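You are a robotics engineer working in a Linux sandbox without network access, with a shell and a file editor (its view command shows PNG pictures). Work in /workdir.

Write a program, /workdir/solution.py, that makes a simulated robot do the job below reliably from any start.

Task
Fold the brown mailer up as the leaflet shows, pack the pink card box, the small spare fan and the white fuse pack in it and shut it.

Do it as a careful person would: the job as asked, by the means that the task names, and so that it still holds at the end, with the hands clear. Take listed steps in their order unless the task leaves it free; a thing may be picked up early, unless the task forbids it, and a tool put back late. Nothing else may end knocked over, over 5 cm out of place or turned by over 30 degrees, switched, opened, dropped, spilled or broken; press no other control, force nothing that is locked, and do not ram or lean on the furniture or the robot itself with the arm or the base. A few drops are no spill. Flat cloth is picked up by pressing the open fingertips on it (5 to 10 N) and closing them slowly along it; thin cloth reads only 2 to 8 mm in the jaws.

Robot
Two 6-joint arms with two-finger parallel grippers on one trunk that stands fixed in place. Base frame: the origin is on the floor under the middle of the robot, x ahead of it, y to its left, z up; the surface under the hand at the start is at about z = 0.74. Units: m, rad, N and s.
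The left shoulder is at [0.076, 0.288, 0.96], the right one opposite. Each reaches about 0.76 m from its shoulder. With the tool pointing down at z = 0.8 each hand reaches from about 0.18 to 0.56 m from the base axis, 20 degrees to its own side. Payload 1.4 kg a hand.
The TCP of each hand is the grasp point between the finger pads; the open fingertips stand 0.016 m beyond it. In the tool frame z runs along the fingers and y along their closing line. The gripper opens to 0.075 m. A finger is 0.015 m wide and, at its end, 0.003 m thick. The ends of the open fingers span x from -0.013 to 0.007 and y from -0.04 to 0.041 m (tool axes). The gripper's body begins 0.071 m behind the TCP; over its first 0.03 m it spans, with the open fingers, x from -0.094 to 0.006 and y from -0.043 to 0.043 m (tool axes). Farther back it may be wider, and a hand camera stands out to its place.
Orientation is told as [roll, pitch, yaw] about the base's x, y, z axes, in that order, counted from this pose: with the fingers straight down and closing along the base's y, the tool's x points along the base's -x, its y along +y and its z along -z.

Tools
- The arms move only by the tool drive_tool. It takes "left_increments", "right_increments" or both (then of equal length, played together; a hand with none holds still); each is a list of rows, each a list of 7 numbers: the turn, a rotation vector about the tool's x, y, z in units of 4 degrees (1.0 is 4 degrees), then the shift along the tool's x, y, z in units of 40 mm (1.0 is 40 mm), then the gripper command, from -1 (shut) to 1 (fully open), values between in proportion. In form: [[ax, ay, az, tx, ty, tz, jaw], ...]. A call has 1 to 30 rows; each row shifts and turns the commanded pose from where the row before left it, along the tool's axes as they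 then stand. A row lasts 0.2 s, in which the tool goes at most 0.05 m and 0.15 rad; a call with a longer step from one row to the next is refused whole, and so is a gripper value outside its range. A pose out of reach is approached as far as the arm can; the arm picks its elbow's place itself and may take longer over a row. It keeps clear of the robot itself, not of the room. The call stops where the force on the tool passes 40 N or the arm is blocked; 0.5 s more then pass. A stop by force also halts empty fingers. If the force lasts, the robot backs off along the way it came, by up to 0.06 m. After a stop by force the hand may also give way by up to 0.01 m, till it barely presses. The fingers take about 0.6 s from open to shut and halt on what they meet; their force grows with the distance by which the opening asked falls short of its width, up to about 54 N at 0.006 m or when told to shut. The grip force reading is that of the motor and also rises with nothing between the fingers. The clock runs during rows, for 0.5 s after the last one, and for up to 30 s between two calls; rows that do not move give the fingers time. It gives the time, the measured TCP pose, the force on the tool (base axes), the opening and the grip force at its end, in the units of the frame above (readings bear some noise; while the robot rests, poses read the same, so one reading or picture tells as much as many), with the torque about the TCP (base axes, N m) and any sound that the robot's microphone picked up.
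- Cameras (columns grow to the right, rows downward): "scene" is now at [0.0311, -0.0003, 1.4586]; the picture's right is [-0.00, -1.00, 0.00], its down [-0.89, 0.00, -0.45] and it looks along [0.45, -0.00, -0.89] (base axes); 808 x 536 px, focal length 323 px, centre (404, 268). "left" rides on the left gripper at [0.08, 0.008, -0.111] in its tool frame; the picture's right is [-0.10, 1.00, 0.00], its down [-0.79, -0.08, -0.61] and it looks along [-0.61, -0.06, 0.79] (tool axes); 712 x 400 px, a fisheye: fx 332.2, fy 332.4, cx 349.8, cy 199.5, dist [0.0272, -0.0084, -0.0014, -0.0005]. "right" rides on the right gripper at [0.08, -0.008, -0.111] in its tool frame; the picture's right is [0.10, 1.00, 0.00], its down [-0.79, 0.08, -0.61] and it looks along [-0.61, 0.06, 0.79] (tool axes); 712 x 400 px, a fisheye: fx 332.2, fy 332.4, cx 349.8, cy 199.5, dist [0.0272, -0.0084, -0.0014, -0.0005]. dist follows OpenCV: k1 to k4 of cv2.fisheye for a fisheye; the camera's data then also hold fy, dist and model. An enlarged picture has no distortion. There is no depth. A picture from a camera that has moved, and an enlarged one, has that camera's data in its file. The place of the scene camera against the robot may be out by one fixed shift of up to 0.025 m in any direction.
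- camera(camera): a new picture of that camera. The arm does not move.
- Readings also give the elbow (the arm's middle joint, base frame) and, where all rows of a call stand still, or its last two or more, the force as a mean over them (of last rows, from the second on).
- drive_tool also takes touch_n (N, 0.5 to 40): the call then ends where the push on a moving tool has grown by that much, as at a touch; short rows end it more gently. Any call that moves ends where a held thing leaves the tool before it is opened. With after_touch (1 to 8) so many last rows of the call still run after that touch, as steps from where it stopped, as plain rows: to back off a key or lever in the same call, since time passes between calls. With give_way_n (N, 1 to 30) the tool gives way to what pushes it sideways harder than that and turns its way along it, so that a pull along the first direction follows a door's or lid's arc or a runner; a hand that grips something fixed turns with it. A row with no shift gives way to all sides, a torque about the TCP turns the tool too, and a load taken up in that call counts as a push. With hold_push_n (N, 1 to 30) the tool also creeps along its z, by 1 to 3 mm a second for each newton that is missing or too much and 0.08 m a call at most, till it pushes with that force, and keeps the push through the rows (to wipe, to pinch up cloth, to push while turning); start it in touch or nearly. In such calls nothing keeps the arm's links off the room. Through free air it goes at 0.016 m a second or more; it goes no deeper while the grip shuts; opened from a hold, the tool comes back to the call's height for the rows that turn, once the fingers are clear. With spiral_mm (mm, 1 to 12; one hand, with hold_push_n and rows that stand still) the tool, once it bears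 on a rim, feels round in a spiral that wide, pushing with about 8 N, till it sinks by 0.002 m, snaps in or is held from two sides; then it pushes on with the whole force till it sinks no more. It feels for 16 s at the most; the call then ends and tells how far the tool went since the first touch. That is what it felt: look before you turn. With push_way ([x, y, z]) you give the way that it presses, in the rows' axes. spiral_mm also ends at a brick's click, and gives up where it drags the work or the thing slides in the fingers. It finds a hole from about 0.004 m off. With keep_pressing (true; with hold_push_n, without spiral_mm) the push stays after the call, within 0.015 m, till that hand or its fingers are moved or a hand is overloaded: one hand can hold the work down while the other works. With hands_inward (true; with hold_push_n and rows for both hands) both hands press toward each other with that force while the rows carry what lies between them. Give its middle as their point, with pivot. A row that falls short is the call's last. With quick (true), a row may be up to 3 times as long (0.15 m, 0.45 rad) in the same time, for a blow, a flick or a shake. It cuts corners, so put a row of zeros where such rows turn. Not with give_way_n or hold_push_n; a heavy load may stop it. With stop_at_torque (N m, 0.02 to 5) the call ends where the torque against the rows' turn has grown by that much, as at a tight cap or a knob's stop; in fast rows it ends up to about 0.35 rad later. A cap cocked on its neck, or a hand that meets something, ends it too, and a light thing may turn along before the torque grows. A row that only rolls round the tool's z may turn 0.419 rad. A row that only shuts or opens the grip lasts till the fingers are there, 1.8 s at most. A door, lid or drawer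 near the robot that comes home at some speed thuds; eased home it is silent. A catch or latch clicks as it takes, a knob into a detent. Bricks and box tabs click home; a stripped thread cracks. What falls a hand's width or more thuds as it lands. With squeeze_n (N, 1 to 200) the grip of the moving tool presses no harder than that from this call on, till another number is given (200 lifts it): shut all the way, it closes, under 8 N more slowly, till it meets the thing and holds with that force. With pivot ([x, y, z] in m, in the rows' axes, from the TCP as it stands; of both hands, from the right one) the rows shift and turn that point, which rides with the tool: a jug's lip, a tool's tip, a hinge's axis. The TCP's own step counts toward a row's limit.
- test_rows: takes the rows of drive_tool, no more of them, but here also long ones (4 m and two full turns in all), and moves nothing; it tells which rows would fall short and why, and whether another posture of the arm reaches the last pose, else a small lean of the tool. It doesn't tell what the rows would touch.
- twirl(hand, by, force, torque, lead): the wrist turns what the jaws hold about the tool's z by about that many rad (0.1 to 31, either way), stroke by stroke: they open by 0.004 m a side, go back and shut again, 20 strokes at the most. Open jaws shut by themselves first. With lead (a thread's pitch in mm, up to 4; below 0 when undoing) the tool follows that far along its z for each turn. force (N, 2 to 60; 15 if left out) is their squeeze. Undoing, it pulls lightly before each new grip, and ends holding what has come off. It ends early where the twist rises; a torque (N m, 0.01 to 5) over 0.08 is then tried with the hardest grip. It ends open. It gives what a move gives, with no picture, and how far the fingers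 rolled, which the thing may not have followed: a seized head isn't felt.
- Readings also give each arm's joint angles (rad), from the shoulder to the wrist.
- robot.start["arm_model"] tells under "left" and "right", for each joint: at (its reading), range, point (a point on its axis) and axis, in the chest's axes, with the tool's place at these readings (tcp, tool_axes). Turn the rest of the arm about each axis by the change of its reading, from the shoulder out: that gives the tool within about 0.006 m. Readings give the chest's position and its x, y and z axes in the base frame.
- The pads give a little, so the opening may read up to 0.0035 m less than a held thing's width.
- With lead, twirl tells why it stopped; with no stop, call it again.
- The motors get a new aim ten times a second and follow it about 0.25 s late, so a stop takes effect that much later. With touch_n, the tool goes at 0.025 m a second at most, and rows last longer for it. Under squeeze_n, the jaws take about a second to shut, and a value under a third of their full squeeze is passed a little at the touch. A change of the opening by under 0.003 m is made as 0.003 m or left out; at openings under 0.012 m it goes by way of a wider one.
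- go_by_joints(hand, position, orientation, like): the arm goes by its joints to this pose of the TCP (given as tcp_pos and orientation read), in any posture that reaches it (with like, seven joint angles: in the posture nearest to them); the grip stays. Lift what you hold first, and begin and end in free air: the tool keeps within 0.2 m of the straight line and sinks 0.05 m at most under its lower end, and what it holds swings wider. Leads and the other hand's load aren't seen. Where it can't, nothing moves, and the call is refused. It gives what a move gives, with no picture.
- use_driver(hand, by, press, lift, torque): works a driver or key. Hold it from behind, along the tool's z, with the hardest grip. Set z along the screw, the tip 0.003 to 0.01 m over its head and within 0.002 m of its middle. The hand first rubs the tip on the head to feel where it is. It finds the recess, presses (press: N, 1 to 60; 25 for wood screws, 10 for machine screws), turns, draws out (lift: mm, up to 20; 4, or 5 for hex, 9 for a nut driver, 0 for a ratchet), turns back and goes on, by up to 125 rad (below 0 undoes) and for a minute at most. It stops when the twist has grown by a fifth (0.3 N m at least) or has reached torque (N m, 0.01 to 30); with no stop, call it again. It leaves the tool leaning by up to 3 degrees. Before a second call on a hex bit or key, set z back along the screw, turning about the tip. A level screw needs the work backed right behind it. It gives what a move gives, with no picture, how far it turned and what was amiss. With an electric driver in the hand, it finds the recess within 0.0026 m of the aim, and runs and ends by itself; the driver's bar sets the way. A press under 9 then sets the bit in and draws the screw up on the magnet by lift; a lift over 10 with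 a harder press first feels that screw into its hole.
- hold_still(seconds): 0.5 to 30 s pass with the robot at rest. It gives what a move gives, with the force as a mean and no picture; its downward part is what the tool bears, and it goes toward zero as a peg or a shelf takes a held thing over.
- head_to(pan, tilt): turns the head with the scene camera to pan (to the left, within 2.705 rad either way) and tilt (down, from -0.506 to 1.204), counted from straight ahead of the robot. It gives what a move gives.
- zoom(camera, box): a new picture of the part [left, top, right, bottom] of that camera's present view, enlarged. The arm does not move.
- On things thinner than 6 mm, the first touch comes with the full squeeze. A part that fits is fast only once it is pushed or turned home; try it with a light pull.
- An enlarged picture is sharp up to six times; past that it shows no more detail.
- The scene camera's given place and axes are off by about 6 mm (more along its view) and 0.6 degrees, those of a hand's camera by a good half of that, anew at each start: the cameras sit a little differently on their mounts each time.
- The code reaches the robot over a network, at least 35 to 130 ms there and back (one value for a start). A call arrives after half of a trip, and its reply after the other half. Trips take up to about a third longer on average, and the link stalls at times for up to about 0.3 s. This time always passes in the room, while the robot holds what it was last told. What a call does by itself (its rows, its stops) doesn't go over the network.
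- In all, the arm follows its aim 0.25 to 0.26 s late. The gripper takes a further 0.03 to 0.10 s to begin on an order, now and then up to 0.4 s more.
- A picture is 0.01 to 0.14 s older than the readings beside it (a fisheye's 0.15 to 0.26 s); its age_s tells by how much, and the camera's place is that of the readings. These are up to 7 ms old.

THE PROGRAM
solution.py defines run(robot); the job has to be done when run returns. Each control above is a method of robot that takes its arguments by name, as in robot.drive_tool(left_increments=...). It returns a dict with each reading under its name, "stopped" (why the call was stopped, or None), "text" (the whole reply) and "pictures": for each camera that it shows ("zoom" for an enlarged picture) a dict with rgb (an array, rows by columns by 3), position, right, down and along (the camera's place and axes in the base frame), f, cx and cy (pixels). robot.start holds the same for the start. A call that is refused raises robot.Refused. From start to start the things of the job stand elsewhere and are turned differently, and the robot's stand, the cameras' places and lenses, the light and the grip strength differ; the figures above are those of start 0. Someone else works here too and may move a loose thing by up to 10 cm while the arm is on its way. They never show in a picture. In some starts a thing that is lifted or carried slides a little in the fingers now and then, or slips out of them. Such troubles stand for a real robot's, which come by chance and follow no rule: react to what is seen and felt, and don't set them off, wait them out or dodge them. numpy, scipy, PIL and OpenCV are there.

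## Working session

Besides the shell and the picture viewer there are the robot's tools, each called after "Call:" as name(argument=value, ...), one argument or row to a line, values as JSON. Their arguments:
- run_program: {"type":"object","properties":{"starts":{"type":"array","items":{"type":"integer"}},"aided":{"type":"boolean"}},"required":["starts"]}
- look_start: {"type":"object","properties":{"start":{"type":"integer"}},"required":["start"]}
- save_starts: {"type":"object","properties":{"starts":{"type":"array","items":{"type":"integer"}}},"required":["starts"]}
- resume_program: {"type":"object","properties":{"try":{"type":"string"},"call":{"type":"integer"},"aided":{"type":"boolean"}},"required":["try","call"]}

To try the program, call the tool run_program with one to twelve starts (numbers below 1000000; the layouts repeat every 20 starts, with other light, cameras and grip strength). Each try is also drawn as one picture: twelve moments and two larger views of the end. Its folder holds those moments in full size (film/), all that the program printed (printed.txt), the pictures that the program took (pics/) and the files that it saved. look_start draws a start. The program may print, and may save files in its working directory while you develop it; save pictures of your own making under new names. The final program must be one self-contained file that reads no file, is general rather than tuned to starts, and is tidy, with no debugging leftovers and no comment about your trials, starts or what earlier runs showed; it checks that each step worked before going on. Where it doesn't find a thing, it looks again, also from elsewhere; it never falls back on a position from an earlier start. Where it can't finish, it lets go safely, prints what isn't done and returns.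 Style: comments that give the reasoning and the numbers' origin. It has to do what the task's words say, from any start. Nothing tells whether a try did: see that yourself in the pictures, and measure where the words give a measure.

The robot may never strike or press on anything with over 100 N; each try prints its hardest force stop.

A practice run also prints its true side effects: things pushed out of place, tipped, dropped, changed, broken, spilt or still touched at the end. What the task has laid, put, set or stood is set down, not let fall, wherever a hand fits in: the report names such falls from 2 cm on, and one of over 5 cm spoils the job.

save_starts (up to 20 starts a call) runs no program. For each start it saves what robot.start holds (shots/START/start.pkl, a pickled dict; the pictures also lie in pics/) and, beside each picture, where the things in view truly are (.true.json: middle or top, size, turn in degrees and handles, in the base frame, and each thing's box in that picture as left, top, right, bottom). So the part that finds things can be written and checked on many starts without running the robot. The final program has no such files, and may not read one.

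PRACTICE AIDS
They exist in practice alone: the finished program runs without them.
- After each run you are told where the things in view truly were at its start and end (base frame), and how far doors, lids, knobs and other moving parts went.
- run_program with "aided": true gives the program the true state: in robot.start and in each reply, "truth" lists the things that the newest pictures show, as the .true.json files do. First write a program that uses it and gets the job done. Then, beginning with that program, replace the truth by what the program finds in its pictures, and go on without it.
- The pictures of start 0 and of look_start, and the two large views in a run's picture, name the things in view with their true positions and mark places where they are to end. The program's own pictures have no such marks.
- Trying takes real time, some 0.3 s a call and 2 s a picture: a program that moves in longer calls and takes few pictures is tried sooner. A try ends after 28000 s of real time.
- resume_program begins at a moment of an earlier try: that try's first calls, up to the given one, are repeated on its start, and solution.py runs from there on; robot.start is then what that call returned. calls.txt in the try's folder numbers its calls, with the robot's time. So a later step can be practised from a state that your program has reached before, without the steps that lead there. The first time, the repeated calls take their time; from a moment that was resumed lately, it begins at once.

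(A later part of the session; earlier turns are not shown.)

```bash
cd /workdir; ls; wc -l src/*.py; cat mk.sh lg.sh; cat src/exp.py; cat src/dev.py
```

```text
cal.pkl
cal2.py
cal3.pkl
cal3.py
cal4.py
cal5.py
calfix.py
chk.py
chk0.py
d1.py
d2.py
d_.py
dev.py
e_.py
ed.py
ex0.py
exp.py
exp_close.py
geo.py
kin.py
last.sh
lay.pkl
lg.sh
lib1.py
mk.sh
model.py
mont.py
motion.py
o1.txt
o2.txt
off.py
old
opt.py
pack.py
pics
plan0.py
runs
s1.py
s2.py
s3.py
s4.py
s5.py
see.py
shots
sim.py
solution.py
src
start0
steps.py
t1.py
t2.py
t3.py
t4.py
t_.py
v1
vdev.py
vis0.py
    65 src/dev.py
     4 src/exp.py
   190 src/p1_kin.py
   168 src/p2_model.py
   242 src/p3_see.py
   279 src/p4_motion.py
   203 src/p5_cell.py
   180 src/p6_slide.py
   515 src/p7_fold.py
   172 src/p8_pack.py
    60 src/p9_job.py
  2078 total
# sh mk.sh [run_start mark]  -> dev build of solution.py; with a mark embeds that checkpoint and prints the call to resume from
cat src/p[1-9]*.py src/dev.py src/exp.py > solution.py
if [ -n "$2" ]; then d=$(ls -d runs/$1*); python3 - $d $2 <<'P'
import sys,zlib,base64
d,m=sys.argv[1:]; t=[float(l.split()[2]) for l in open(d+'/log.txt') if l.startswith('MARK '+m+' ')][0]
open('solution.py','a').write("CK=%r\n"%base64.b64encode(zlib.compress(open(f'{d}/ck_{m}.pkl','rb').read())).decode())
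print(d,min(((abs(float(l.split()[1])-t),l.strip()) for l in open(d+'/calls.txt') if 'hold_still' in l))[1])
P
fi
# sh lg.sh RUN_start [from-pattern]
grep -v -e '   search' -e '   fit' -e ' lag \[' runs/$1/log.txt | cut -c1-${W:-210} | sed -n "/${2:-.}/,\$p"
def run(robot):
    job = Job(Spy(robot))
    try: job.do()
    except Exception: say(traceback.format_exc())
import pickle, sys, time, base64, zlib, traceback
np.set_printoptions(precision=1, suppress=True, linewidth=200)
def say(*a):
    with open('log.txt', 'a') as f: print(*a, file=f)
TN = {'front wall': 'front', 'back wall': 'back', 'lid': 'lid', 'tuck flap': 'tuck'}
for _n, _w in (('R', 'right'), ('L', 'left')): TN.update({_w+' front ear': 'front_ear'+_n, _w+' back ear': 'back_ear'+_n, _w+' outer wall': 'outer'+_n, _w+' wall top': 'top'+_n, _w+' inner wall': 'inner'+_n, _w+' lid wing': 'wing'+_n})
TRUE = {}; THINGS = {}; SHOWN = {}; NOW = dict(t=0, pic=0, grip=0)
class Spy:
    def __init__(s, robot): s.r = robot; s.start = dict(robot.start); s.start['pictures'] = {**{h: dict(position=(0, 0, 0), right=(1, 0, 0), down=(0, 1, 0), along=(0, 0, 1)) for h in SIDE}, **(robot.start.get('pictures') or {})}; s.Refused = robot.Refused; s.got(robot.start)
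    def got(s, r):
        NOW['t'] = r.get('time', NOW['t'])
        if 'left_gripper_force' in r: NOW['grip'] = (r['left_gripper_force'], r['right_gripper_force'])
        for t in r.get('truth', []):
            n = t['name'].replace('brown mailer ', ''); THINGS[n] = t
            if n in TN: TRUE[TN[n]] = t['now']
            if n == 'brown mailer': TRUE.update(x=1000*t['centre'][0], y=1000*t['centre'][1], z=1000*t['centre'][2]-741.4, yaw=t['yaw'], tilt=t['tilt'])
        odd = [l for l in r.get('text', '').split('\n') if any(k in l for k in ('heard', 'stopped in', 'out of reach'))]
        if odd: say('   NOTE', *[l[:160] for l in odd])
        return r
    def __getattr__(s, n):
        def call(**k):
            r = s.got(getattr(s.r, n)(**k))
            if r.get('pictures'): NOW['pic'] += 1; pickle.dump((NOW['pic'], NOW['t'], n, k, dict(TRUE), {a: b for a, b in THINGS.items() if a not in TN}), open('truth.pkl', 'ab'))
            return r
        return call
def short(k): return k.replace('front_ear', 'fe').replace('back_ear', 'be')
def _rep(s, tag, *hs, f=0, frame=None):
    fr = frame or (s.box if s.mailer else WORLD); o = f"{NOW['t']:.0f} {tag} "
    for h in hs: a = s.arms[h]; o += f"{h[0]}{np.round(fr.local(a.tip(f))).astype(int).tolist()} g{a.opening:.1f} F{np.round(a.force@fr.R).astype(int).tolist()} ".replace(', ', ',')
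    ch = {k: round(v) for k, v in TRUE.items() if abs(SHOWN.get(k, 0)-v) >= 1.5}; SHOWN.update(ch)
    say(o+' '.join(f'{short(k)}={v}' for k, v in ch.items()))
def _seen(s, wrong, state, sure, found):
    say(f"   seen #{NOW['pic']} wrong{wrong:.0f} n{found.sum()} "+' '.join(f"{short(k)}={state[k]:.0f}({wrap(state[k]-TRUE.get(k, state[k])):+.1f}~{v:.1f})" for k, v in sure.items()))
def _check(s, paths):
    n = max(map(len, paths.values())); g = []
    for k in sorted(set(list(range(0, n, 3))+[n-1])):
        S = {h: s.arms[h].spheres(paths[h][k] if h in paths else None) for h in SIDE}
        g.append((clearance(S['left'], (), S['right']), min(clearance(a, [STAND]) for a in S.values()), min(clearance(a, s.table.solids()[2:]) for a in S.values())))
    g = np.min(g, 0)
    if g.min() < 10: say('   TIGHT hands,stand,leaflet', np.round(g))
def _calibrated(s, sights, fit, usual):
    r = fit.fun[39:].reshape(-1, 6); x = fit.x*usual
    say('CAL cost', round(fit.cost), len(r), 'worst rms', np.sort(np.sqrt((r**2).mean(1)))[-4:], 'blank err', [round(float(wrap(s.mailer[k]-TRUE.get(k, 0))), 1) for k in ('x', 'y', 'yaw')])
def _plain(o):
    if isinstance(o, Frame): return ('Frame', o.origin, o.R)
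    return o
def _mark(s, name):
    s.wait(0.5); say('MARK', name, NOW['t'])
    d = {k: v for k, v in s.__dict__.items() if k not in ('robot', 'arms', 'items', 'scene', 'carried', 'hold', 'table', 'troubles')}; d['hold'] = s.hold and s.hold.__dict__
    pickle.dump((d, {h: {k: _plain(v) for k, v in a.__dict__.items()} for h, a in s.arms.items()}, [(i.pose, 0) for i in s.items], TRUE, (s.table.edge, s.table.ends, s.table.leaflet[0].corners)), open(f'ck_{name}.pkl', 'wb'))
def _resume(s):
    d, A, poses, T, tab = pickle.loads(zlib.decompress(base64.b64decode(CK))); s.__dict__.update(d); TRUE.update(T)
    for h, a in s.arms.items(): a.__dict__.update({k: Frame(*v[1:]) if isinstance(v, tuple) and isinstance(v[0], str) else v for k, v in A[h].items()})
    for i, p in zip(s.items, poses): i.pose = None if p[1] else p[0]
    if s.hold: h = Hold.__new__(Hold); h.__dict__.update(s.hold); s.hold = h
    s.table = Table.__new__(Table); s.table.edge, s.table.ends = tab[:2]; s.table.leaflet = prism(tab[2][:, :2], TABLE, 1100)
    s.overview()
Body.rep, Body.seen, Body.check, Body.calibrated, Body.mark, Body.resume = _rep, _seen, _check, _calibrated, _mark, _resume
CK = None
def _found(s, item, pose=0):
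    T = THINGS.get(item.name); p = item.pose if isinstance(pose, int) else pose
    if not T: return say('   item', item.colour, p)
    c = 1000*np.array(T['centre'])
    say('   item', item.colour, p, *(('in box', s.box.local(c)) if p is None else ('err', p[:2]-c[:2], round(wrap(p[2]-T['yaw'], 90), 1), 'z', round(c[2]-748, 1))), 'tilt', T['tilt'])
Body.found = _found; STOP = False; LAST = 99
```

```bash
cd /workdir; cat src/p9_job.py; cat src/p5_cell.py
```

```text
# ----------------------------------------------------------------------------------------- the job

class Job(Packer):
    def __init__(self, robot):
        super().__init__(robot)
        self.hold, self.troubles, self.covered = None, [], 0

    def steps(self):
        return [('look round and calibrate the arms', self.calibrate),
                ('move the things out of the way', self.clear_the_middle),
                ('fold the front wall', self.fold_front),
                ('crease the back wall', self.crease_back),
                ('fold the back wall', self.fold_back),
                ('fold the right side', lambda: self.fold_side(1)),
                ('fold the left side', lambda: self.fold_side(-1)),
                *[(f'pack the {item.name}', lambda item=item: self.pack(item)) for item in self.items],
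                ('fold the left wing', lambda: self.fold_wing(-1)),
                ('fold the right wing', lambda: self.fold_wing(1)),
                ('bend the tuck', self.crease_tuck),
                ('shut the lid', self.shut_lid)]

    def let_go(self, hand):
        """Sets down what the hand carries, lets go of what it holds and takes it away."""
        arm = self.arms[hand]
        if self.carried and self.carried[1] == hand:
            (_, _, span, lean), self.carried = self.carried, None
            if arm.opening > 20:
                drop = arm.tip()[2] - TABLE - item_grip(span, lean)['p'][2]
                self.move(WORLD, **{hand: [dict(by=-drop*UP, step=6), dict(gap=min(arm.opening + 8, 75), n=5)]})
        if np.linalg.norm(arm.tip() - self.parked(hand)['p']) > 25:
            self.release(hand, min(arm.opening + 25, 75) if arm.opening > 0.8 else 0)

    def attempt(self, action, *arguments):
        try:
            action(*arguments)
        except (Trouble, self.robot.Refused) as trouble:
            self.troubles.append(trouble)
            self.rep(f'TROUBLE {trouble}', 'left', 'right'); say([f'{f.name}:{f.lineno}' for f in traceback.extract_tb(trouble.__traceback__)])  #D
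            return False
        return True

    def do(self, first=0):
        steps = self.steps()
        for i, (name, step) in enumerate(steps):
            if i < first: continue  #D
            say('==', i, name)  #D
            for tries_left in (2, 1, 0):
                if self.attempt(step):
                    break
                if STOP: return  #D
                reason = self.troubles[-1]
                # The hand that holds the mailer goes last.
                for hand in sorted(SIDE, key=lambda hand: bool(self.hold) and self.hold.hand == hand):
                    self.attempt(self.let_go, hand)
                if not tries_left:
                    print(f'Stopped because {reason}. Not done:', ', '.join(name for name, _ in steps[i:]))
                    return
            self.mark(f's{i + 1}')  #D
            if i + 1 >= LAST: return  #D

# ------------------------------------------------------------------------- looking and calibrating

class Cell(Body):
    """The robot together with what it has seen."""

    def __init__(self, robot):
        super().__init__(robot)
        self.scene, self.scene_error, self.doubts = None, np.zeros(6), []

    @property
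    def box(self):
        return on_table(self.mailer['x'], self.mailer['y'], self.mailer['yaw'])

    def angle(self, name):
        return self.mailer.get(name, 0)

    def expect(self, box=None, otherwise=(), **angles):
        """Notes how a move should leave the mailer. The next look also tries the state before, and 'otherwise'."""
        self.doubts.append(self.mailer)
        self.mailer = {**self.mailer, **angles, **({} if box is None else dict(zip(('x', 'y', 'yaw'), flat_pose(box))))}
        self.doubts += [{**self.mailer, **other} for other in otherwise]

    def distance_to(self, pose):
        """How far the mailer's walls, some 130 mm from its middle, are from where they would be at that pose."""
        x, y, yaw = flat_pose(self.box) - pose
        return np.linalg.norm((x, y, 130*rad(wrap(yaw))))

    def overview(self):
        picture = self.robot.camera(camera='scene')['pictures']['scene']
        self.scene = View(picture, told_camera(picture).nudged(self.scene_error))
        return self.scene

    def close_up(self, point, radius):
        """An enlarged part of the scene camera's picture. The head stays still, so one correction holds for all."""
        size, middle = self.scene.size, self.scene.project(point)
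        half = size/size[1]*self.scene.focal[0]*radius/self.scene.camera.local(point)[2]
        middle = np.clip(middle, half, size - half)
        box = [int(v) for v in (*(middle - half), *(middle + half))]
        picture = self.robot.zoom(camera='scene', box=box)['pictures']['zoom']
        return View(picture, told_camera(picture).nudged(self.scene_error))

    def mailer_view(self, states):
        uv = self.scene.project(edge_points([solid for state in states for solid in mailer_solids(state)]))
        ray = vec(*((uv.min(0) + uv.max(0))/2 - self.scene.centre)/self.scene.focal, 1)
        depth = self.scene.camera.local(self.box.origin)[2]
        half = (np.ptp(uv, axis=0)/2*self.scene.size[1]/self.scene.size).max()*depth/self.scene.focal[0]
        return self.close_up(self.scene.camera.point(ray*depth), min(half + 25, 450))

    def hand_view(self, hand):
        """A picture of a hand's camera, and the joint angles that go with it."""
        self.wait(0.5)  # this camera's pictures are up to 0.26 s old
        arm, picture = self.arms[hand], self.robot.camera(camera=hand)['pictures'][hand]
        tool = told_camera(picture).times(arm.mount.inverted())
        q = arm.joints((tool.origin, tool.R))
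        return View(picture, arm.camera(q)), q

    def views(self):
        """The table as the scene camera sees it and then, for as long as more is asked for, as the hands' do."""
        self.park()
        yield self.overview()
        for hand, s in SIDE.items():
            for y, bearing in ((330, 180), (130, 180 - 30*s)):
                self.travel(hand, WORLD, dict(p=(self.table.edge + 40, s*y, 930), R=leaning(bearing, 5)))
                yield self.hand_view(hand)[0]
            self.park(hand)

    def survey(self):
        """Finds the table, the leaflet and the flat blank. At first the arms may hide the table's ends."""
        self.note(self.robot.head_to(pan=0, tilt=1.05))
        self.mailer, self.doubts, self.table = None, [], Table(self.overview())
        self.park()
        self.table = Table(self.overview())
        for view in self.views():
            state, share = search_mailer(view, dict(x=self.table.edge + 180, y=0, yaw=0), 180, 400)
            if share > 0.6:
                self.mailer = state
                self.park()
                return self.look(x=15, y=15)
        raise Trouble('the flat mailer was not found')

    def look(self, **spread):
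        """Finds the mailer again, and measures the creases that are in doubt or are named with their spread."""
        states = [self.mailer, *self.doubts[::-1]]
        changed = {name: 10 for name in PANELS if np.ptp([state.get(name, 0) for state in states])}
        spread = {'x': 8, 'y': 8, 'yaw': 4, **changed, **spread}

        def best_fit(states):
            view = self.mailer_view(states)
            fits = [fit_mailer(view, state, spread) for state in states]
            # A state that hides from the camera is not taken before the expected one.
            return min(((misfit(view, fit[0], self.table) + 60*bool(i), *fit) for i, fit in enumerate(fits)),
                       key=lambda fit: fit[0])

        wrong, state, sure, found = best_fit(states)
        self.seen(wrong, state, sure, found)  #D
        if wrong > 1500 or found.sum() < 25:
            # It may have slipped, or somebody may have moved it.
            view = self.overview()
            for _ in range(2):
                states = [search_mailer(view, state, 60, 220)[0] for state in states]
            wrong, state, sure, found = best_fit(states)
            self.seen(wrong, state, sure, found)  #D
        if wrong > 4000 or found.sum() < 25:
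            raise Trouble('the mailer does not look as it should')
        self.mailer, self.doubts = state, []

    def confirm(self, **spread):
        """A last look with the hand close by, as somebody may have moved the mailer while it was on its way."""
        before = flat_pose(self.box)
        self.look(**spread)
        if self.distance_to(before) > 20:
            raise Trouble('the mailer is no longer where it was')

    def viewpoints(self, hand, count=14):
        """Poses from which the hand's camera sees the blank, with joint angles as unlike each other as can be."""
        rng, arm, found = np.random.default_rng(1), self.arms[hand], []
        solids, other = self.obstacles(), self.arms[other_hand(hand)].spheres()
        corners = self.box.point([(s*u, v, 0) for s in (-1, 1) for u, v in (
            (220, -46), (220, 46), (133, -97), (133, 97), (132, 175), (60, 265), (60, -115))])
        corners = corners[corners[:, 0] > self.table.edge + 5]
        for _ in range(8000):
            tip = rng.uniform((280, -250, 810), (580, 250, 930)) + (0, 80*SIDE[hand], 0)
            R = leaning(*rng.uniform((-180, 0, -180), (180, 60, 180)))
            if arm.reach(tip, R) > 0.15:
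                q = arm.solve(tip - 16*R[:, 2], R)
                camera = arm.camera(q)
                # The hand fills the lower middle of the picture, and edges seen at a flat angle tell little.
                x, y, z = camera.local(corners).T
                seen = (z > 0) & (abs(x) < 1.4*z) & (y > -0.6*z) & (y < np.where(abs(x) > 0.6*z, 0.6, 0.1)*z)
                seen &= np.linalg.norm(corners - camera.origin, axis=1) < 1.9*(camera.origin[2] - TABLE)
                if seen.sum() >= 5 and clearance(arm_spheres(hand, q, 75), solids, other) > 45:
                    found.append((seen.sum(), q, dict(p=tip, R=R, gap=75)))
        if len(found) < count:
            raise Trouble(f'the {hand} hand cannot see the blank')
        found.sort(key=lambda view: -view[0])
        found = [view for view in found if view[0] >= min(8, found[:5*count][-1][0])]
        Q, chosen = np.array([q for _, q, _ in found])*(1.5, 2, 1.5, 1, 1, 0.7), [0]
        while len(chosen) < count:
            chosen.append(np.linalg.norm(Q[:, None] - Q[chosen], axis=2).min(1).argmax())
        tour = [min(chosen, key=lambda i: Q[i, 5])]
        while len(tour) < count:
            tour.append(min(set(chosen) - set(tour), key=lambda i: np.linalg.norm(Q[i] - Q[tour[-1]])))
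        return [found[i][2] for i in tour]

    def calibrate(self):
        """Each hand looks at the flat blank from many poses, and its outline tells where the camera truly was.

        One fit then gives the errors of both arms and the blank's true place, and that in turn the scene
        camera's error.
        """
        self.survey()
        views, first = [], self.box
        for hand in SIDE:
            for goal in self.viewpoints(hand):
                self.travel(hand, WORLD, goal)
                views.append((hand, *self.hand_view(hand)))
            self.park(hand)
            self.look()
            if self.distance_to(flat_pose(first)) > 2:
                raise Trouble('the blank was moved during the calibration')
        for _, view, _ in views:
            state = search_mailer(view, self.mailer, 12, 70)[0]
            view.camera = first.times(on_table(state['x'], state['y'], state['yaw']).inverted()).times(view.camera)
        # The usual sizes of each arm's errors (see Arm.set_errors; rad and mm) and of the blank's (mm and degrees).
        usual = np.r_[np.tile([0.025]*6 + [7, 3, 3, 0.004, 0.01, 0.004] + [3.5]*3 + [0.006]*3, 2), 20, 20, 0.5]
        x = np.zeros(39)

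        def apply(x):
            for arm, errors in zip(self.arms.values(), (x*usual)[:36].reshape(2, 3, 6)):
                arm.set_errors(*errors)
            return on_table(*flat_pose(first) + (x*usual)[36:])

        def residuals(x):
            to_seen = self.box.times(apply(x).inverted())
            return np.concatenate([x] + [weight @ camera.nudge_to(to_seen.times(self.arms[hand].camera(q)))
                                         for hand, q, camera, weight in sights])

        # The second pass starts each picture from the first one's result, which frees any that had settled wrongly.
        for spread in ((15, 0.06), (10, 0.03)):
            sights = []
            for hand, view, q in views:
                camera, information, found = fit_camera(view, self.mailer, spread)
                # Play and friction scatter the hand by another 0.7 mm and 3 mrad from pose to pose.
                covariance = np.linalg.inv(information) + np.diag(np.repeat((0.7, 0.003), 3)**2)
                if found.sum() > 110:
                    sights.append((hand, q, camera, np.linalg.cholesky(np.linalg.inv(covariance)).T))
            if min(sum(sight[0] == hand for sight in sights) for hand in SIDE) < 7:
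                raise Trouble('too few pictures show the blank')
            fit = least_squares(residuals, x, loss='soft_l1', f_scale=2, ftol=1e-4)
            x = fit.x
            self.mailer = dict(zip(('x', 'y', 'yaw'), flat_pose(apply(x))))
            for hand, view, q in views:
                view.camera = self.arms[hand].camera(q)
            self.calibrated(sights, fit, usual)  #D
        for arm in self.arms.values():
            arm.restart(arm.sent)
        view = self.mailer_view([self.mailer])
        told = view.camera.nudged(-self.scene_error)
        view.camera = self.box.times(first.inverted()).times(view.camera)
        self.scene_error = told.nudge_to(fit_camera(view, self.mailer, (15, 0.01))[0])
        self.table = Table(self.overview())
```

```bash
cd /workdir; cat src/p4_motion.py; cat src/p6_slide.py
```

```text
# ------------------------------------------------------------------------------------------ moving

FRICTION_LAG = vec(5, 15, 10, 10, 9, 8)*1e-3  # how far (rad) each joint stays behind its command
STIFFNESS = vec(80, 80, 80, 10, 10, 10)  # N m per rad, from pressing on the table
BACKLASH = 0.0034  # the first joint has this much play (rad) that its reading does not show
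SAG = vec(0, 3.5, 9, 8.5, 0, 0)*1e-3  # nor do the readings show how far (rad) the arm's weight bends the joints
NO_FORCE = np.zeros(3)


def tip_offset(finger, gap):
    """From the TCP to one fingertip (1 or -1, along the tool's y) or to the point between the tips (0)."""
    return vec(0, finger*(max(gap, 0)/2 + 1.5), 16)


class Arm:
    """Turns paths of the true fingertips, with the force that they are to exert, into rows for drive_tool."""

    def __init__(self, hand, start):
        self.hand, self.gap, self.trail, self.unsure = hand, 75., [], False
        self.set_errors(*np.zeros((3, 6)))
        self.read(start)
        self.mount = Frame(*self.measured).inverted().times(told_camera(start['pictures'][hand]))
        self.restart(self.measured)

    def set_errors(self, offset, base, camera):
        """Each joint's offset, and how the arm's foot and its camera sit off their given places."""
        R = turn(base[3:])
        self.offset, self.camera_error = offset, camera
        self.base = Frame(shoulder(self.hand) + base[:3] - R @ shoulder(self.hand), R)

    def read(self, reply):
        R = Rotation.from_euler('xyz', reply[self.hand + '_orientation']).as_matrix() @ DOWN
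        self.measured = (1000*np.array(reply[self.hand + '_tcp_pos']), R)
        self.opening = 1000*reply[self.hand + '_opening']
        self.force = -np.array(reply[self.hand + '_force'])

    def restart(self, sent):
        """Plan on from where the arm is, and from the pose that the robot now takes as its command."""
        self.sent, self.push = sent, NO_FORCE
        self.goal = self.actual()
        self.q = self.solve(*self.goal)
        self.lag = inverse(self.hand, *self.sent) - inverse(self.hand, *self.measured)

    def joint_error(self, q):
        return self.offset + SAG*weight_load(self.hand, q)

    def solve(self, p, R):
        return inverse(self.hand, self.base.local(p), self.base.R.T @ R)

    def spare(self, p, R):
        """How far (rad) the joints' readings stay from their limits at a true pose of the TCP."""
        return margin(self.solve(p, R) - self.offset)

    def reach(self, tip, R):
        return self.spare(tip - 16*R[:, 2], R)

    def miss(self, p, R):
        """By how much (mm) the joints' limits keep the TCP from a pose."""
        q = within_limits(self.solve(p, R) - self.offset) + self.offset
        return np.linalg.norm(self.base.point(forward(self.hand, q)[0]) - p)

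    def joints(self, measured=None):
        """The joint readings for a measured pose, less the play of the first joint."""
        q = inverse(self.hand, *(measured or self.measured))
        q[0] -= BACKLASH*np.clip((inverse(self.hand, *self.sent)[0] - q[0])/FRICTION_LAG[0], -1, 1)
        return q

    def actual(self, q=None):
        q = self.joints() if q is None else q
        p, R = forward(self.hand, q + self.joint_error(q))
        return self.base.point(p), self.base.R @ R

    def camera(self, q):
        return Frame(*self.actual(q)).times(self.mount.nudged(self.camera_error))

    def tip(self, finger=0):
        p, R = self.actual()
        return p + R @ tip_offset(finger, self.opening)

    def spheres(self, step=None):
        p, R, gap = (*self.goal, self.gap) if step is None else step[:3]
        return arm_spheres(self.hand, inverse(self.hand, p, R), gap)

    def compliance(self, tip, R):
        """The matrix that turns a force on the fingertips into their give (mm)."""
        _, _, P, A = chain(self.hand, inverse(self.hand, tip - 16*R[:, 2], R))
        levers = np.cross(A, tip - P)
        return levers.T @ (levers/STIFFNESS[:, None])/1000

    def shortfall(self, way):
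        """The force along a direction that would make up for what the tips lag behind their goal."""
        p, R = self.goal
        tip = p + 16*R[:, 2]
        return (tip - self.tip()) @ way/(way @ self.compliance(tip, R) @ way)

    def plan(self, ways, frame):
        """A path of (TCP, axes, gap, force, finger), one entry for each row, through the waypoints.

        A waypoint may give: p (the tip's place) or by (its shift), R, gap (below 0 grips), F (the force
        to exert), f (which fingertip is meant), frame, step (mm a row) or n (rows), and joints (go
        there by the joints instead of straight). What it does not give stays as it is.
        """
        path, (p, R), gap, force, finger = [], self.goal, self.gap, self.push, 0
        for way in ways:
            at = way.get('frame', frame)
            mirror = round(np.linalg.det(at.R))
            finger = mirror*way['f'] if 'f' in way else finger
            tip = p + R @ tip_offset(finger, gap)
            to = at.point(way['p']) if 'p' in way else tip + at.R @ way.get('by', (0, 0, 0))
            to_R, to_gap = at.R @ way['R']*(1, mirror, 1) if 'R' in way else R, way.get('gap', gap)
            to_force = at.R @ way['F'] if 'F' in way else force
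            if way.get('joints'):
                q = inverse(self.hand, p, R)
                change = inverse(self.hand, to - to_R @ tip_offset(finger, to_gap), to_R) - q
                # No row then shifts by over 36 mm or turns by over 0.12 rad, well within the robot's limits.
                n = int(max(abs(change) @ (600, 600, 520, 290, 200, 90)/45, abs(change).sum()/0.2)) + 1
                while True:
                    poses = [forward(self.hand, q + change*k/n) for k in range(n + 1)]
                    if all(np.linalg.norm(a[0] - b[0]) < 36 and np.linalg.norm(rotvec(a[1].T @ b[1])) < 0.11
                           for a, b in zip(poses, poses[1:])):
                        break
                    n += 1 + n//5
                path += [(*pose, to_gap, to_force, finger) for pose in poses[1:]]
            else:
                spin = rotvec(R.T @ to_R)
                n = way.get('n', max(np.linalg.norm(to - tip)/way.get('step', 20), np.linalg.norm(spin)/0.09, 1))
                # The soft wrist turns by about 0.025 rad for each newton, so forces are built up in steps too.
                n = int(np.ceil(max(n, np.linalg.norm(to_force - force)/2.5) - 1e-6))
                for k in np.arange(1, n + 1)/n:
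                    Rk, gap_k = R @ turn(spin*k), gap + (to_gap - gap)*k if finger else to_gap
                    path.append((tip + (to - tip)*k - Rk @ tip_offset(finger, gap_k), Rk, gap_k,
                                 force + (to_force - force)*k, finger))
            p, R, gap, force = path[-1][:4]
        return path

    def rows(self, path):
        """Each command leads the wanted joint angles by their friction lag and by their give under the force."""
        rows, self.trail = [], []
        for p, R, gap, force, finger in path:
            q = self.solve(p, R)
            _, _, P, A = chain(self.hand, q)
            give = np.cross(A, p + R @ tip_offset(finger, gap) - P) @ force/1000/STIFFNESS
            self.lag = np.clip(self.lag + 2*(q + give - self.q), -FRICTION_LAG, FRICTION_LAG)
            self.q = q + give
            p0, R0 = self.sent
            p1, R1 = forward(self.hand, within_limits(q - self.joint_error(q) + self.lag + give))
            spin, shift = rotvec(R0.T @ R1), R0.T @ (p1 - p0)
            # A row beyond 50 mm or 0.15 rad would be refused; the next row makes up for what is cut off.
            cut = max(1, np.linalg.norm(shift)/49, np.linalg.norm(spin)/0.148)
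            rows.append([*np.degrees(spin/cut)/4, *shift/cut/40, np.clip(gap/37.5 - 1, -1, 1)])
            self.sent = (p0 + R0 @ shift/cut, R0 @ turn(spin/cut))
            self.trail.append(self.sent)
            self.goal, self.gap, self.push = (p, R), gap, force
        return np.array(rows).tolist()


def other_hand(hand):
    return 'left' if hand == 'right' else 'right'


class Body:
    """Both arms, and what they have to keep clear of."""

    def __init__(self, robot):
        self.robot, self.sounds = robot, []
        self.arms = {hand: Arm(hand, robot.start) for hand in SIDE}
        self.table, self.mailer, self.items, self.carried = None, None, things_to_pack(), None

    def obstacles(self, but=None):
        things = [item.solid() for item in self.items if item.pose is not None and item is not but]
        return self.table.solids() + things + (mailer_solids(self.mailer) if self.mailer else [])

    def parked(self, hand):
        """Out of the scene camera's view of the table. The hand reaches 60 mm farther out than its tips."""
        return dict(p=vec(215, SIDE[hand]*np.clip(self.table.ends[hand] - 80, 380, 470), 950), R=DOWN, frame=WORLD)

    def note(self, reply):
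        for arm in self.arms.values():
            arm.read(reply)
        self.sounds += re.findall(r'heard: (.*)', reply['text'])
        return reply

    def wait(self, seconds):
        self.note(self.robot.hold_still(seconds=seconds))

    def move(self, frame, options=None, **ways):
        """Takes one hand or both through their waypoints (see Arm.plan); options go to drive_tool."""
        paths = {hand: self.arms[hand].plan(way, frame) for hand, way in ways.items()}
        count = max(map(len, paths.values()))
        for hand, path in paths.items():
            path += [path[-1]]*(count - len(path))
            if max(self.arms[hand].miss(*step[:2]) for step in path) > 12:
                raise Trouble(f'a place is beyond the reach of the {hand} arm')
        self.check(paths)  #D
        standing = {hand: [(*arm.goal, arm.gap, arm.push, 0)]*count for hand, arm in self.arms.items()}
        done = 0
        while done < count:
            reply = self.drive({hand: path[done:done + 30] for hand, path in paths.items()}, options)
            if 'out of reach' in reply['text']:
                # The call has ended at that row, with the command somewhat short of it. Parking sets it anew.
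                row = int(re.search(r'out of reach.*?row (\d+)', reply['text'])[1])
                for arm in map(self.arms.get, paths):
                    arm.restart(arm.trail[row - 1])
                    arm.unsure = True
                raise Trouble('an arm came too near the robot itself')
            if not reply['stopped']:
                done += 30
                continue
            for arm in self.arms.values():
                arm.restart(arm.measured)  # this is what a stop makes of both arms' commands
            if 'left the tool' not in reply['stopped'] or self.carried:
                raise Trouble(reply['stopped'].split(';')[0])
            # Card that bends in the jaws can pass for lost. The forces are built up again and the move goes on;
            # a true loss shows at the next look.
            done += int(re.search(r'row (\d+)', reply['stopped'])[1]) - 1
            steps = {hand: path[max(done - 1, 0)] for hand, path in {**standing, **paths}.items()}
            self.drive({hand: [(p, R, gap, force*k, finger) for k in np.linspace(0, 1, 7)]
                        for hand, (p, R, gap, force, finger) in steps.items()})

    def drive(self, paths, options=None):
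        rows = {hand + '_increments': self.arms[hand].rows(path) for hand, path in paths.items()}
        return self.note(self.robot.drive_tool(**rows, **(options or {})))

    def route(self, hand, frame, goal, enough=25):
        """Waypoints to a goal through free air: the simplest of many routes that keeps clear, or else the clearest."""
        arm, solids, other = self.arms[hand], self.obstacles(), self.arms[other_hand(hand)].spheres()
        goal = {'gap': arm.gap, 'frame': frame, **goal, 'F': NO_FORCE, 'joints': True}
        (p, R0), (q, R1, *_) = arm.goal, arm.plan([dict(goal, joints=False, n=1)], frame)[-1]
        tight = min(arm.spare(p, R0), 0.03) - 0.015

        def room(step):
            return clearance(arm.spheres(step), solids, other) if arm.spare(*step[:2]) > tight else -1000

        def via(tcp, R):
            return dict(goal, p=tcp + R @ tip_offset(0, 0), R=R, f=0, frame=WORLD)

        def routes():
            yield []
            aside = vec(-30, 70*SIDE[hand], 40)
            for d0, d1 in [(60*UP, 60*UP), (-60*R0[:, 2], -60*R1[:, 2]), (aside, aside), (130*UP, 130*UP)]:
                yield from ([via(q + d1, R1)], [via(p + d0, R0)], [via(p + d0, R0), via(q + d1, R1)])
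            yield [dict(goal, **self.parked(hand))]
            for d0, d1 in np.random.default_rng(0).normal((-20, 40*SIDE[hand], 60), 55, (25, 2, 3)):
                yield from ([via(p + d0, R0), via(q + d1, R1)], [via(p + d0, R0), dict(goal, **self.parked(hand))])

        # Next to the start and the goal a route cannot be clearer than they are themselves.
        enough = min(enough, clearance(arm.spheres(), solids, other) - 2, room((q, R1, goal['gap'])) - 2)
        best = (-np.inf, None)
        for vias in routes():
            if all(arm.reach(way['p'], way['R']) > 0.05 for way in vias):
                least = np.inf
                for step in arm.plan(vias + [goal], frame):
                    least = min(least, room(step))
                    if least <= best[0]:
                        break
                best = max(best, (least, vias), key=lambda route: route[0])
                if best[0] >= enough:
                    break
        if best[0] < min(enough, 12): say('   CLOSE', hand, round(best[0]), round(enough), len(best[1]))  #D
        if best[0] < min(enough - 6, 3) or enough < -500:
            raise Trouble(f'the {hand} arm finds no free way')
        return best[1] + [goal]

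    def travel(self, hand, frame, goal):
        self.move(frame, **{hand: self.route(hand, frame, goal)})

    def park(self, *hands):
        for hand in hands or SIDE:
            arm = self.arms[hand]
            if np.linalg.norm(arm.goal[0] + 16*arm.goal[1][:, 2] - self.parked(hand)['p']) > 15:
                self.travel(hand, WORLD, self.parked(hand))
            # In free air an arm comes to rest within 12 mm of its command, so more means that it is not as thought.
            if arm.unsure or np.linalg.norm(arm.measured[0] - arm.sent[0]) > 20:
                say('   RESYNC', hand, arm.measured[0] - arm.sent[0])  #D
                angles = Rotation.from_matrix(arm.sent[1] @ DOWN).as_euler('xyz')
                self.note(self.robot.go_by_joints(hand=hand, position=(arm.sent[0]/1000).tolist(),
                                                  orientation=angles.tolist()))
                arm.unsure = False

# -------------------------------------------------------------------------- sliding the flat blank
# Flat card cannot be pinched off the table, and a finger pressed on it slips before it does. So a
# closed fingertip of each hand stands on the table against its outline and pushes it.

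CENTROID = vec(0, 60, 0)  # the flat blank's centre of area
GYRATION = 130  # the mean distance of its area from there, which weighs turning against sliding


def pushing_places():
    """Points of the outline with the ways in which a finger there can push: two in a nook, one on an edge."""
    half = [((133.2, 53.3), (-1, 0), (0, -1)), ((133.2, -53.3), (-1, 0), (0, 1)),
            ((101, 119), (-0.52, -0.86), (-0.67, 0.74)), ((73, 209.3), (-0.31, -0.95), (-1, 0)),
            ((220.3, 28), (-1, 0)), ((220.3, -28), (-1, 0)), ((195, 47.4), (0, -1)), ((195, -47.4), (0, 1)),
            ((60, -115), (0, 1)), ((35, 270.5), (0, -1)), ((131.7, 175), (-1, 0))]
    return [(np.array(point)*(s, 1), np.array(ways)*(s, 1)) for s in (1, -1) for point, *ways in half]


def centroid(pose):
    return on_table(*pose).point(CENTROID)[:2]


def blank_pose(centre, yaw):
    return vec(*(centre - (rz(yaw) @ CENTROID)[:2]), yaw)


def can_push(places, poses):
    """Whether pushes at these places, without friction, can make up what the table sets against this move."""
    pushes = np.array([(*way, np.cross(vec(*point, 0) - CENTROID, (*way, 0))[2]/GYRATION)
                       for point, ways in places for way in ways]).T
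    for a, b in zip(poses, poses[1:]):
        need = vec(*(centroid(b) - centroid(a)) @ rz(a[2])[:2, :2], rad(b[2] - a[2])*GYRATION)
        need /= np.linalg.norm(need)
        forces, left_over = nnls(pushes, need)
        if left_over > 0.08 or forces.sum() > 4:
            return False
    return True


def tip_edges():
    """Points along the edges of the closed fingers' last 13 mm, in tool axes."""
    end = np.array([(6.5, 3, 16), (6.5, -3, 16), (-6, -3, 16), (-6, 3, 16)])
    above = np.array([(6.5, 5.5, 3), (6.5, -5.5, 3), (-19, -5.5, 3), (-19, 5.5, 3)])
    return np.vstack([*np.linspace(end, np.roll(end, 1, 0), 80), *np.linspace(end, above, 80)])


TIP_EDGES = tip_edges()


def overhang(R, ways):
    """How far the fingers lean out over the card's top edge in the worst of these ways, for each mm of height."""
    points = TIP_EDGES @ R.T
    heights, ahead = points[:, 2] - points[:, 2].min(), points @ ways.T
    return (ahead[heights < CARD].max(0) - ahead[heights < CARD/2].max(0)).max()/(CARD/2)


def headings(tips):
    steps = np.diff(tips, axis=0)
    return steps/(np.linalg.norm(steps, axis=1)[:, None] + 1)


class Slider(Cell):
    PRESSURE = 2.2  # N on the table; with much less, the joints' friction may keep a tip off it

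    def finger_path(self, hand, place, poses, solids):
        """How a fingertip can stay at this place of the blank through these poses, or None.

        Gives its points, its orientation and the arm's spheres along the way.
        """
        arm, (point, ways) = self.arms[hand], place
        # The closed tips are about 12 by 6 mm. They come down 5 mm clear of the card.
        away = vec(*np.linalg.lstsq(ways, -np.ones(len(ways)), rcond=None)[0], 0)
        tips = np.array([on_table(*pose).point(vec(*point, 0) + away*clear)
                         for pose, clear in zip([poses[0], *poses], [11] + [6]*len(poses))])
        if tips[:, 0].min() < self.table.edge + 10 or np.linalg.norm(tips - shoulder(hand), axis=1).max() > 690:
            return None
        pushes = np.array([rz(pose[2]) @ (*way, 0) for pose in (poses[0], poses[-1]) for way in ways])
        inward, ends, choices = rz(bearing_of(shoulder(hand) - tips.mean(0))), tips[[0, -1]], []
        for lean, aside, roll in itertools.product((-10, 0, 7, 14, 22, 30), (0, 8, -8), range(-105, 106, 21)):
            R = inward @ ry(lean) @ rx(aside) @ leaning(0, 0, roll)
            # A face that hangs far over the card rides up on it.
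            over = overhang(R, pushes)
            if over < 0.65 and all(arm.reach(tip, R) > 0.08 for tip in ends):
                # The table's friction, about as large as the pressure, must not pull the tip down into it:
                # then a small error in height would make the finger either jam or lose touch.
                give = min(UP @ arm.compliance(tip, R) @ (UP - way) for tip, way in zip(tips[1:], headings(tips)[1:]))
                if give > 1.6:
                    choices.append((min(give, 3) - 5*max(over, 0.25), R, over, give))
        for _, R, over, give in sorted(choices, key=lambda choice: -choice[0])[:4]:
            spheres = [arm.spheres((tip - 16*R[:, 2], R, 0)) for tip in tips]
            if all(arm.reach(tip, R) > 0.04 for tip in (*tips, *ends + 36*UP)) \
                    and min(min(clearance(s, solids), clearance(s, [STAND]) - 12) for s in spheres) > 12:
                return tips + (6.3*abs(R[2, 0]) + 3*abs(R[2, 1]))*UP, R, spheres, over, give
        return None

    def next_stroke(self, goal, rng, failed):
        """Of many moves of the blank, the one that leaves least to do and that the two fingers can make."""
        now = flat_pose(self.box)
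        turned, shifted = wrap(goal[2] - now[2]), centroid(goal) - centroid(now)
        moves = [(shifted*share + side, np.clip(turned, -most, most))
                 for share in (1, 0.6, 0.3, 0) for most in (60, 45, 30, 18, 0)
                 for side in (np.zeros(2), *rng.normal(0, min(45, 0.6*abs(turned) + 5), (3, 2)))]
        outline = edge_points(mailer_solids(dict(x=0, y=0, yaw=0)))[::3] - TABLE*UP
        solids = [item.solid() for item in self.items if item.pose is not None] + self.table.solids()[2:]

        def to_do(move):
            return np.hypot(np.linalg.norm(shifted - move[0]), rad(turned - move[1])*1.5*GYRATION)

        def room(pose):
            return clearance(np.c_[on_table(*pose).point(outline), np.zeros(len(outline))], solids)

        # Nooks guide the blank better than edges do, and the more so the farther apart they lie.
        places = pushing_places()
        pairs = [(i, k) for i, k in itertools.permutations(range(len(places)), 2)
                 if len(places[i][1]) + len(places[k][1]) > 2 and not {('left', i), ('right', k)} & failed]
        pairs.sort(key=lambda pair: -100*sum(len(places[i][1]) for i in pair)
                   - np.linalg.norm(places[pair[0]][0] - places[pair[1]][0]))
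        for shift, spin in sorted(moves, key=to_do):
            length = np.linalg.norm(shift) + 200*rad(abs(spin))
            poses = [blank_pose(centroid(now) + shift*k, now[2] + spin*k)
                     for k in np.linspace(0, 1, int(length/45) + 3)]
            if length < 3 or min(map(room, poses[1:])) < min(12, room(now) - 1) \
                    or centroid(poses[-1])[0] < self.table.edge + 80:
                continue
            path = functools.cache(lambda hand, i: self.finger_path(hand, places[i], poses, solids))
            for i, k in pairs:
                crossed = any((rz(pose[2]) @ (*places[i][0] - places[k][0], 0))[1] < -30 for pose in poses)
                if not crossed and can_push((places[i], places[k]), poses) and path('left', i) and path('right', k) \
                        and min(clearance(a, other=b) for a, b in zip(path('left', i)[2], path('right', k)[2])) > 25:
                    say('   stroke', now, '->', poses[-1], places[i][0], places[k][0], np.round(path('left', i)[3:] + path('right', k)[3:], 2).tolist())  #D
                    return {'left': (*path('left', i)[:2], i), 'right': (*path('right', k)[:2], k)}, poses
        raise Trouble('there is no way to slide the blank')

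    def stroke(self, paths, poses):
        """Pushes the blank from pose to pose for as long as it follows; gives the hands that lost it."""
        offsets, down = {hand: np.zeros(3) for hand in paths}, -self.PRESSURE*UP
        self.move(WORLD, **{hand: [dict(p=tips[0] + 6*UP, n=3), dict(p=tips[0], F=down, n=3)]
                            for hand, tips in paths.items()})
        heights = {hand: self.arms[hand].tip()[2] for hand in paths}
        for k, pose in enumerate(poses):
            rows = int(max(np.linalg.norm(tips[k + 1] - tips[k]) for tips in paths.values())/6) + 2
            ways = {}
            for hand, tips in paths.items():
                # Each stretch makes up for the lag of the last.
                lag = tips[k] - self.arms[hand].tip()
                say(f'      {hand[0]} lag', lag, 'along', round(lag @ headings(tips)[max(k - 1, 0)], 1), 'off', offsets[hand])  #D
                offsets[hand] = (offsets[hand] + 0.6*vec(*lag[:2], 2*min(lag[2] - 0.5, 0))).clip(-15, 15)
                ways[hand] = [dict(F=down + self.PRESSURE*headings(tips)[k], n=2),
                              dict(p=tips[k + 1] + offsets[hand], n=rows)]
            self.move(WORLD, **ways)
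            if k:
                self.expect(on_table(*pose))
                self.look()
                if self.distance_to(pose) > 25:
                    break
        say('      end lags', *[tips[k + 1] - self.arms[hand].tip() for hand, tips in paths.items()], 'off by', round(self.distance_to(pose)), k + 1, len(poses))  #D
        riding = [hand for hand in paths if self.arms[hand].tip()[2] > heights[hand] + 1.8]
        # The lead is taken back before the fingers rise, or they would spring forward.
        self.move(WORLD, **{hand: [dict(p=self.arms[hand].tip(), F=down, n=3), dict(by=4*UP, F=NO_FORCE, n=2),
                                   dict(by=26*UP, n=3)] for hand in paths})
        return riding or list(paths) if self.distance_to(pose) > 25 else []

    def slide_blank(self, goal, is_there):
        rng, failed = np.random.default_rng(len(self.troubles)), set()
        for _ in range(14):
            self.park()
            self.look()
            self.rep('slid')  #D
            if is_there():
                return
            fingers, poses = self.next_stroke(goal, rng, failed)
            for hand, (tips, R, _) in fingers.items():
                self.travel(hand, WORLD, dict(p=tips[0] + 30*UP, R=R, gap=0))
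            self.look()
            if self.distance_to(poses[0]) < 4:
                lost = self.stroke({hand: finger[0] for hand, finger in fingers.items()}, poses)
                # A place where a finger has failed is not tried again till the blank lies otherwise.
                failed = failed if self.distance_to(poses[0]) < 50 else set()
                failed |= {(hand, fingers[hand][2]) for hand in lost}
        raise Trouble('the blank could not be slid to the edge of the table')
```

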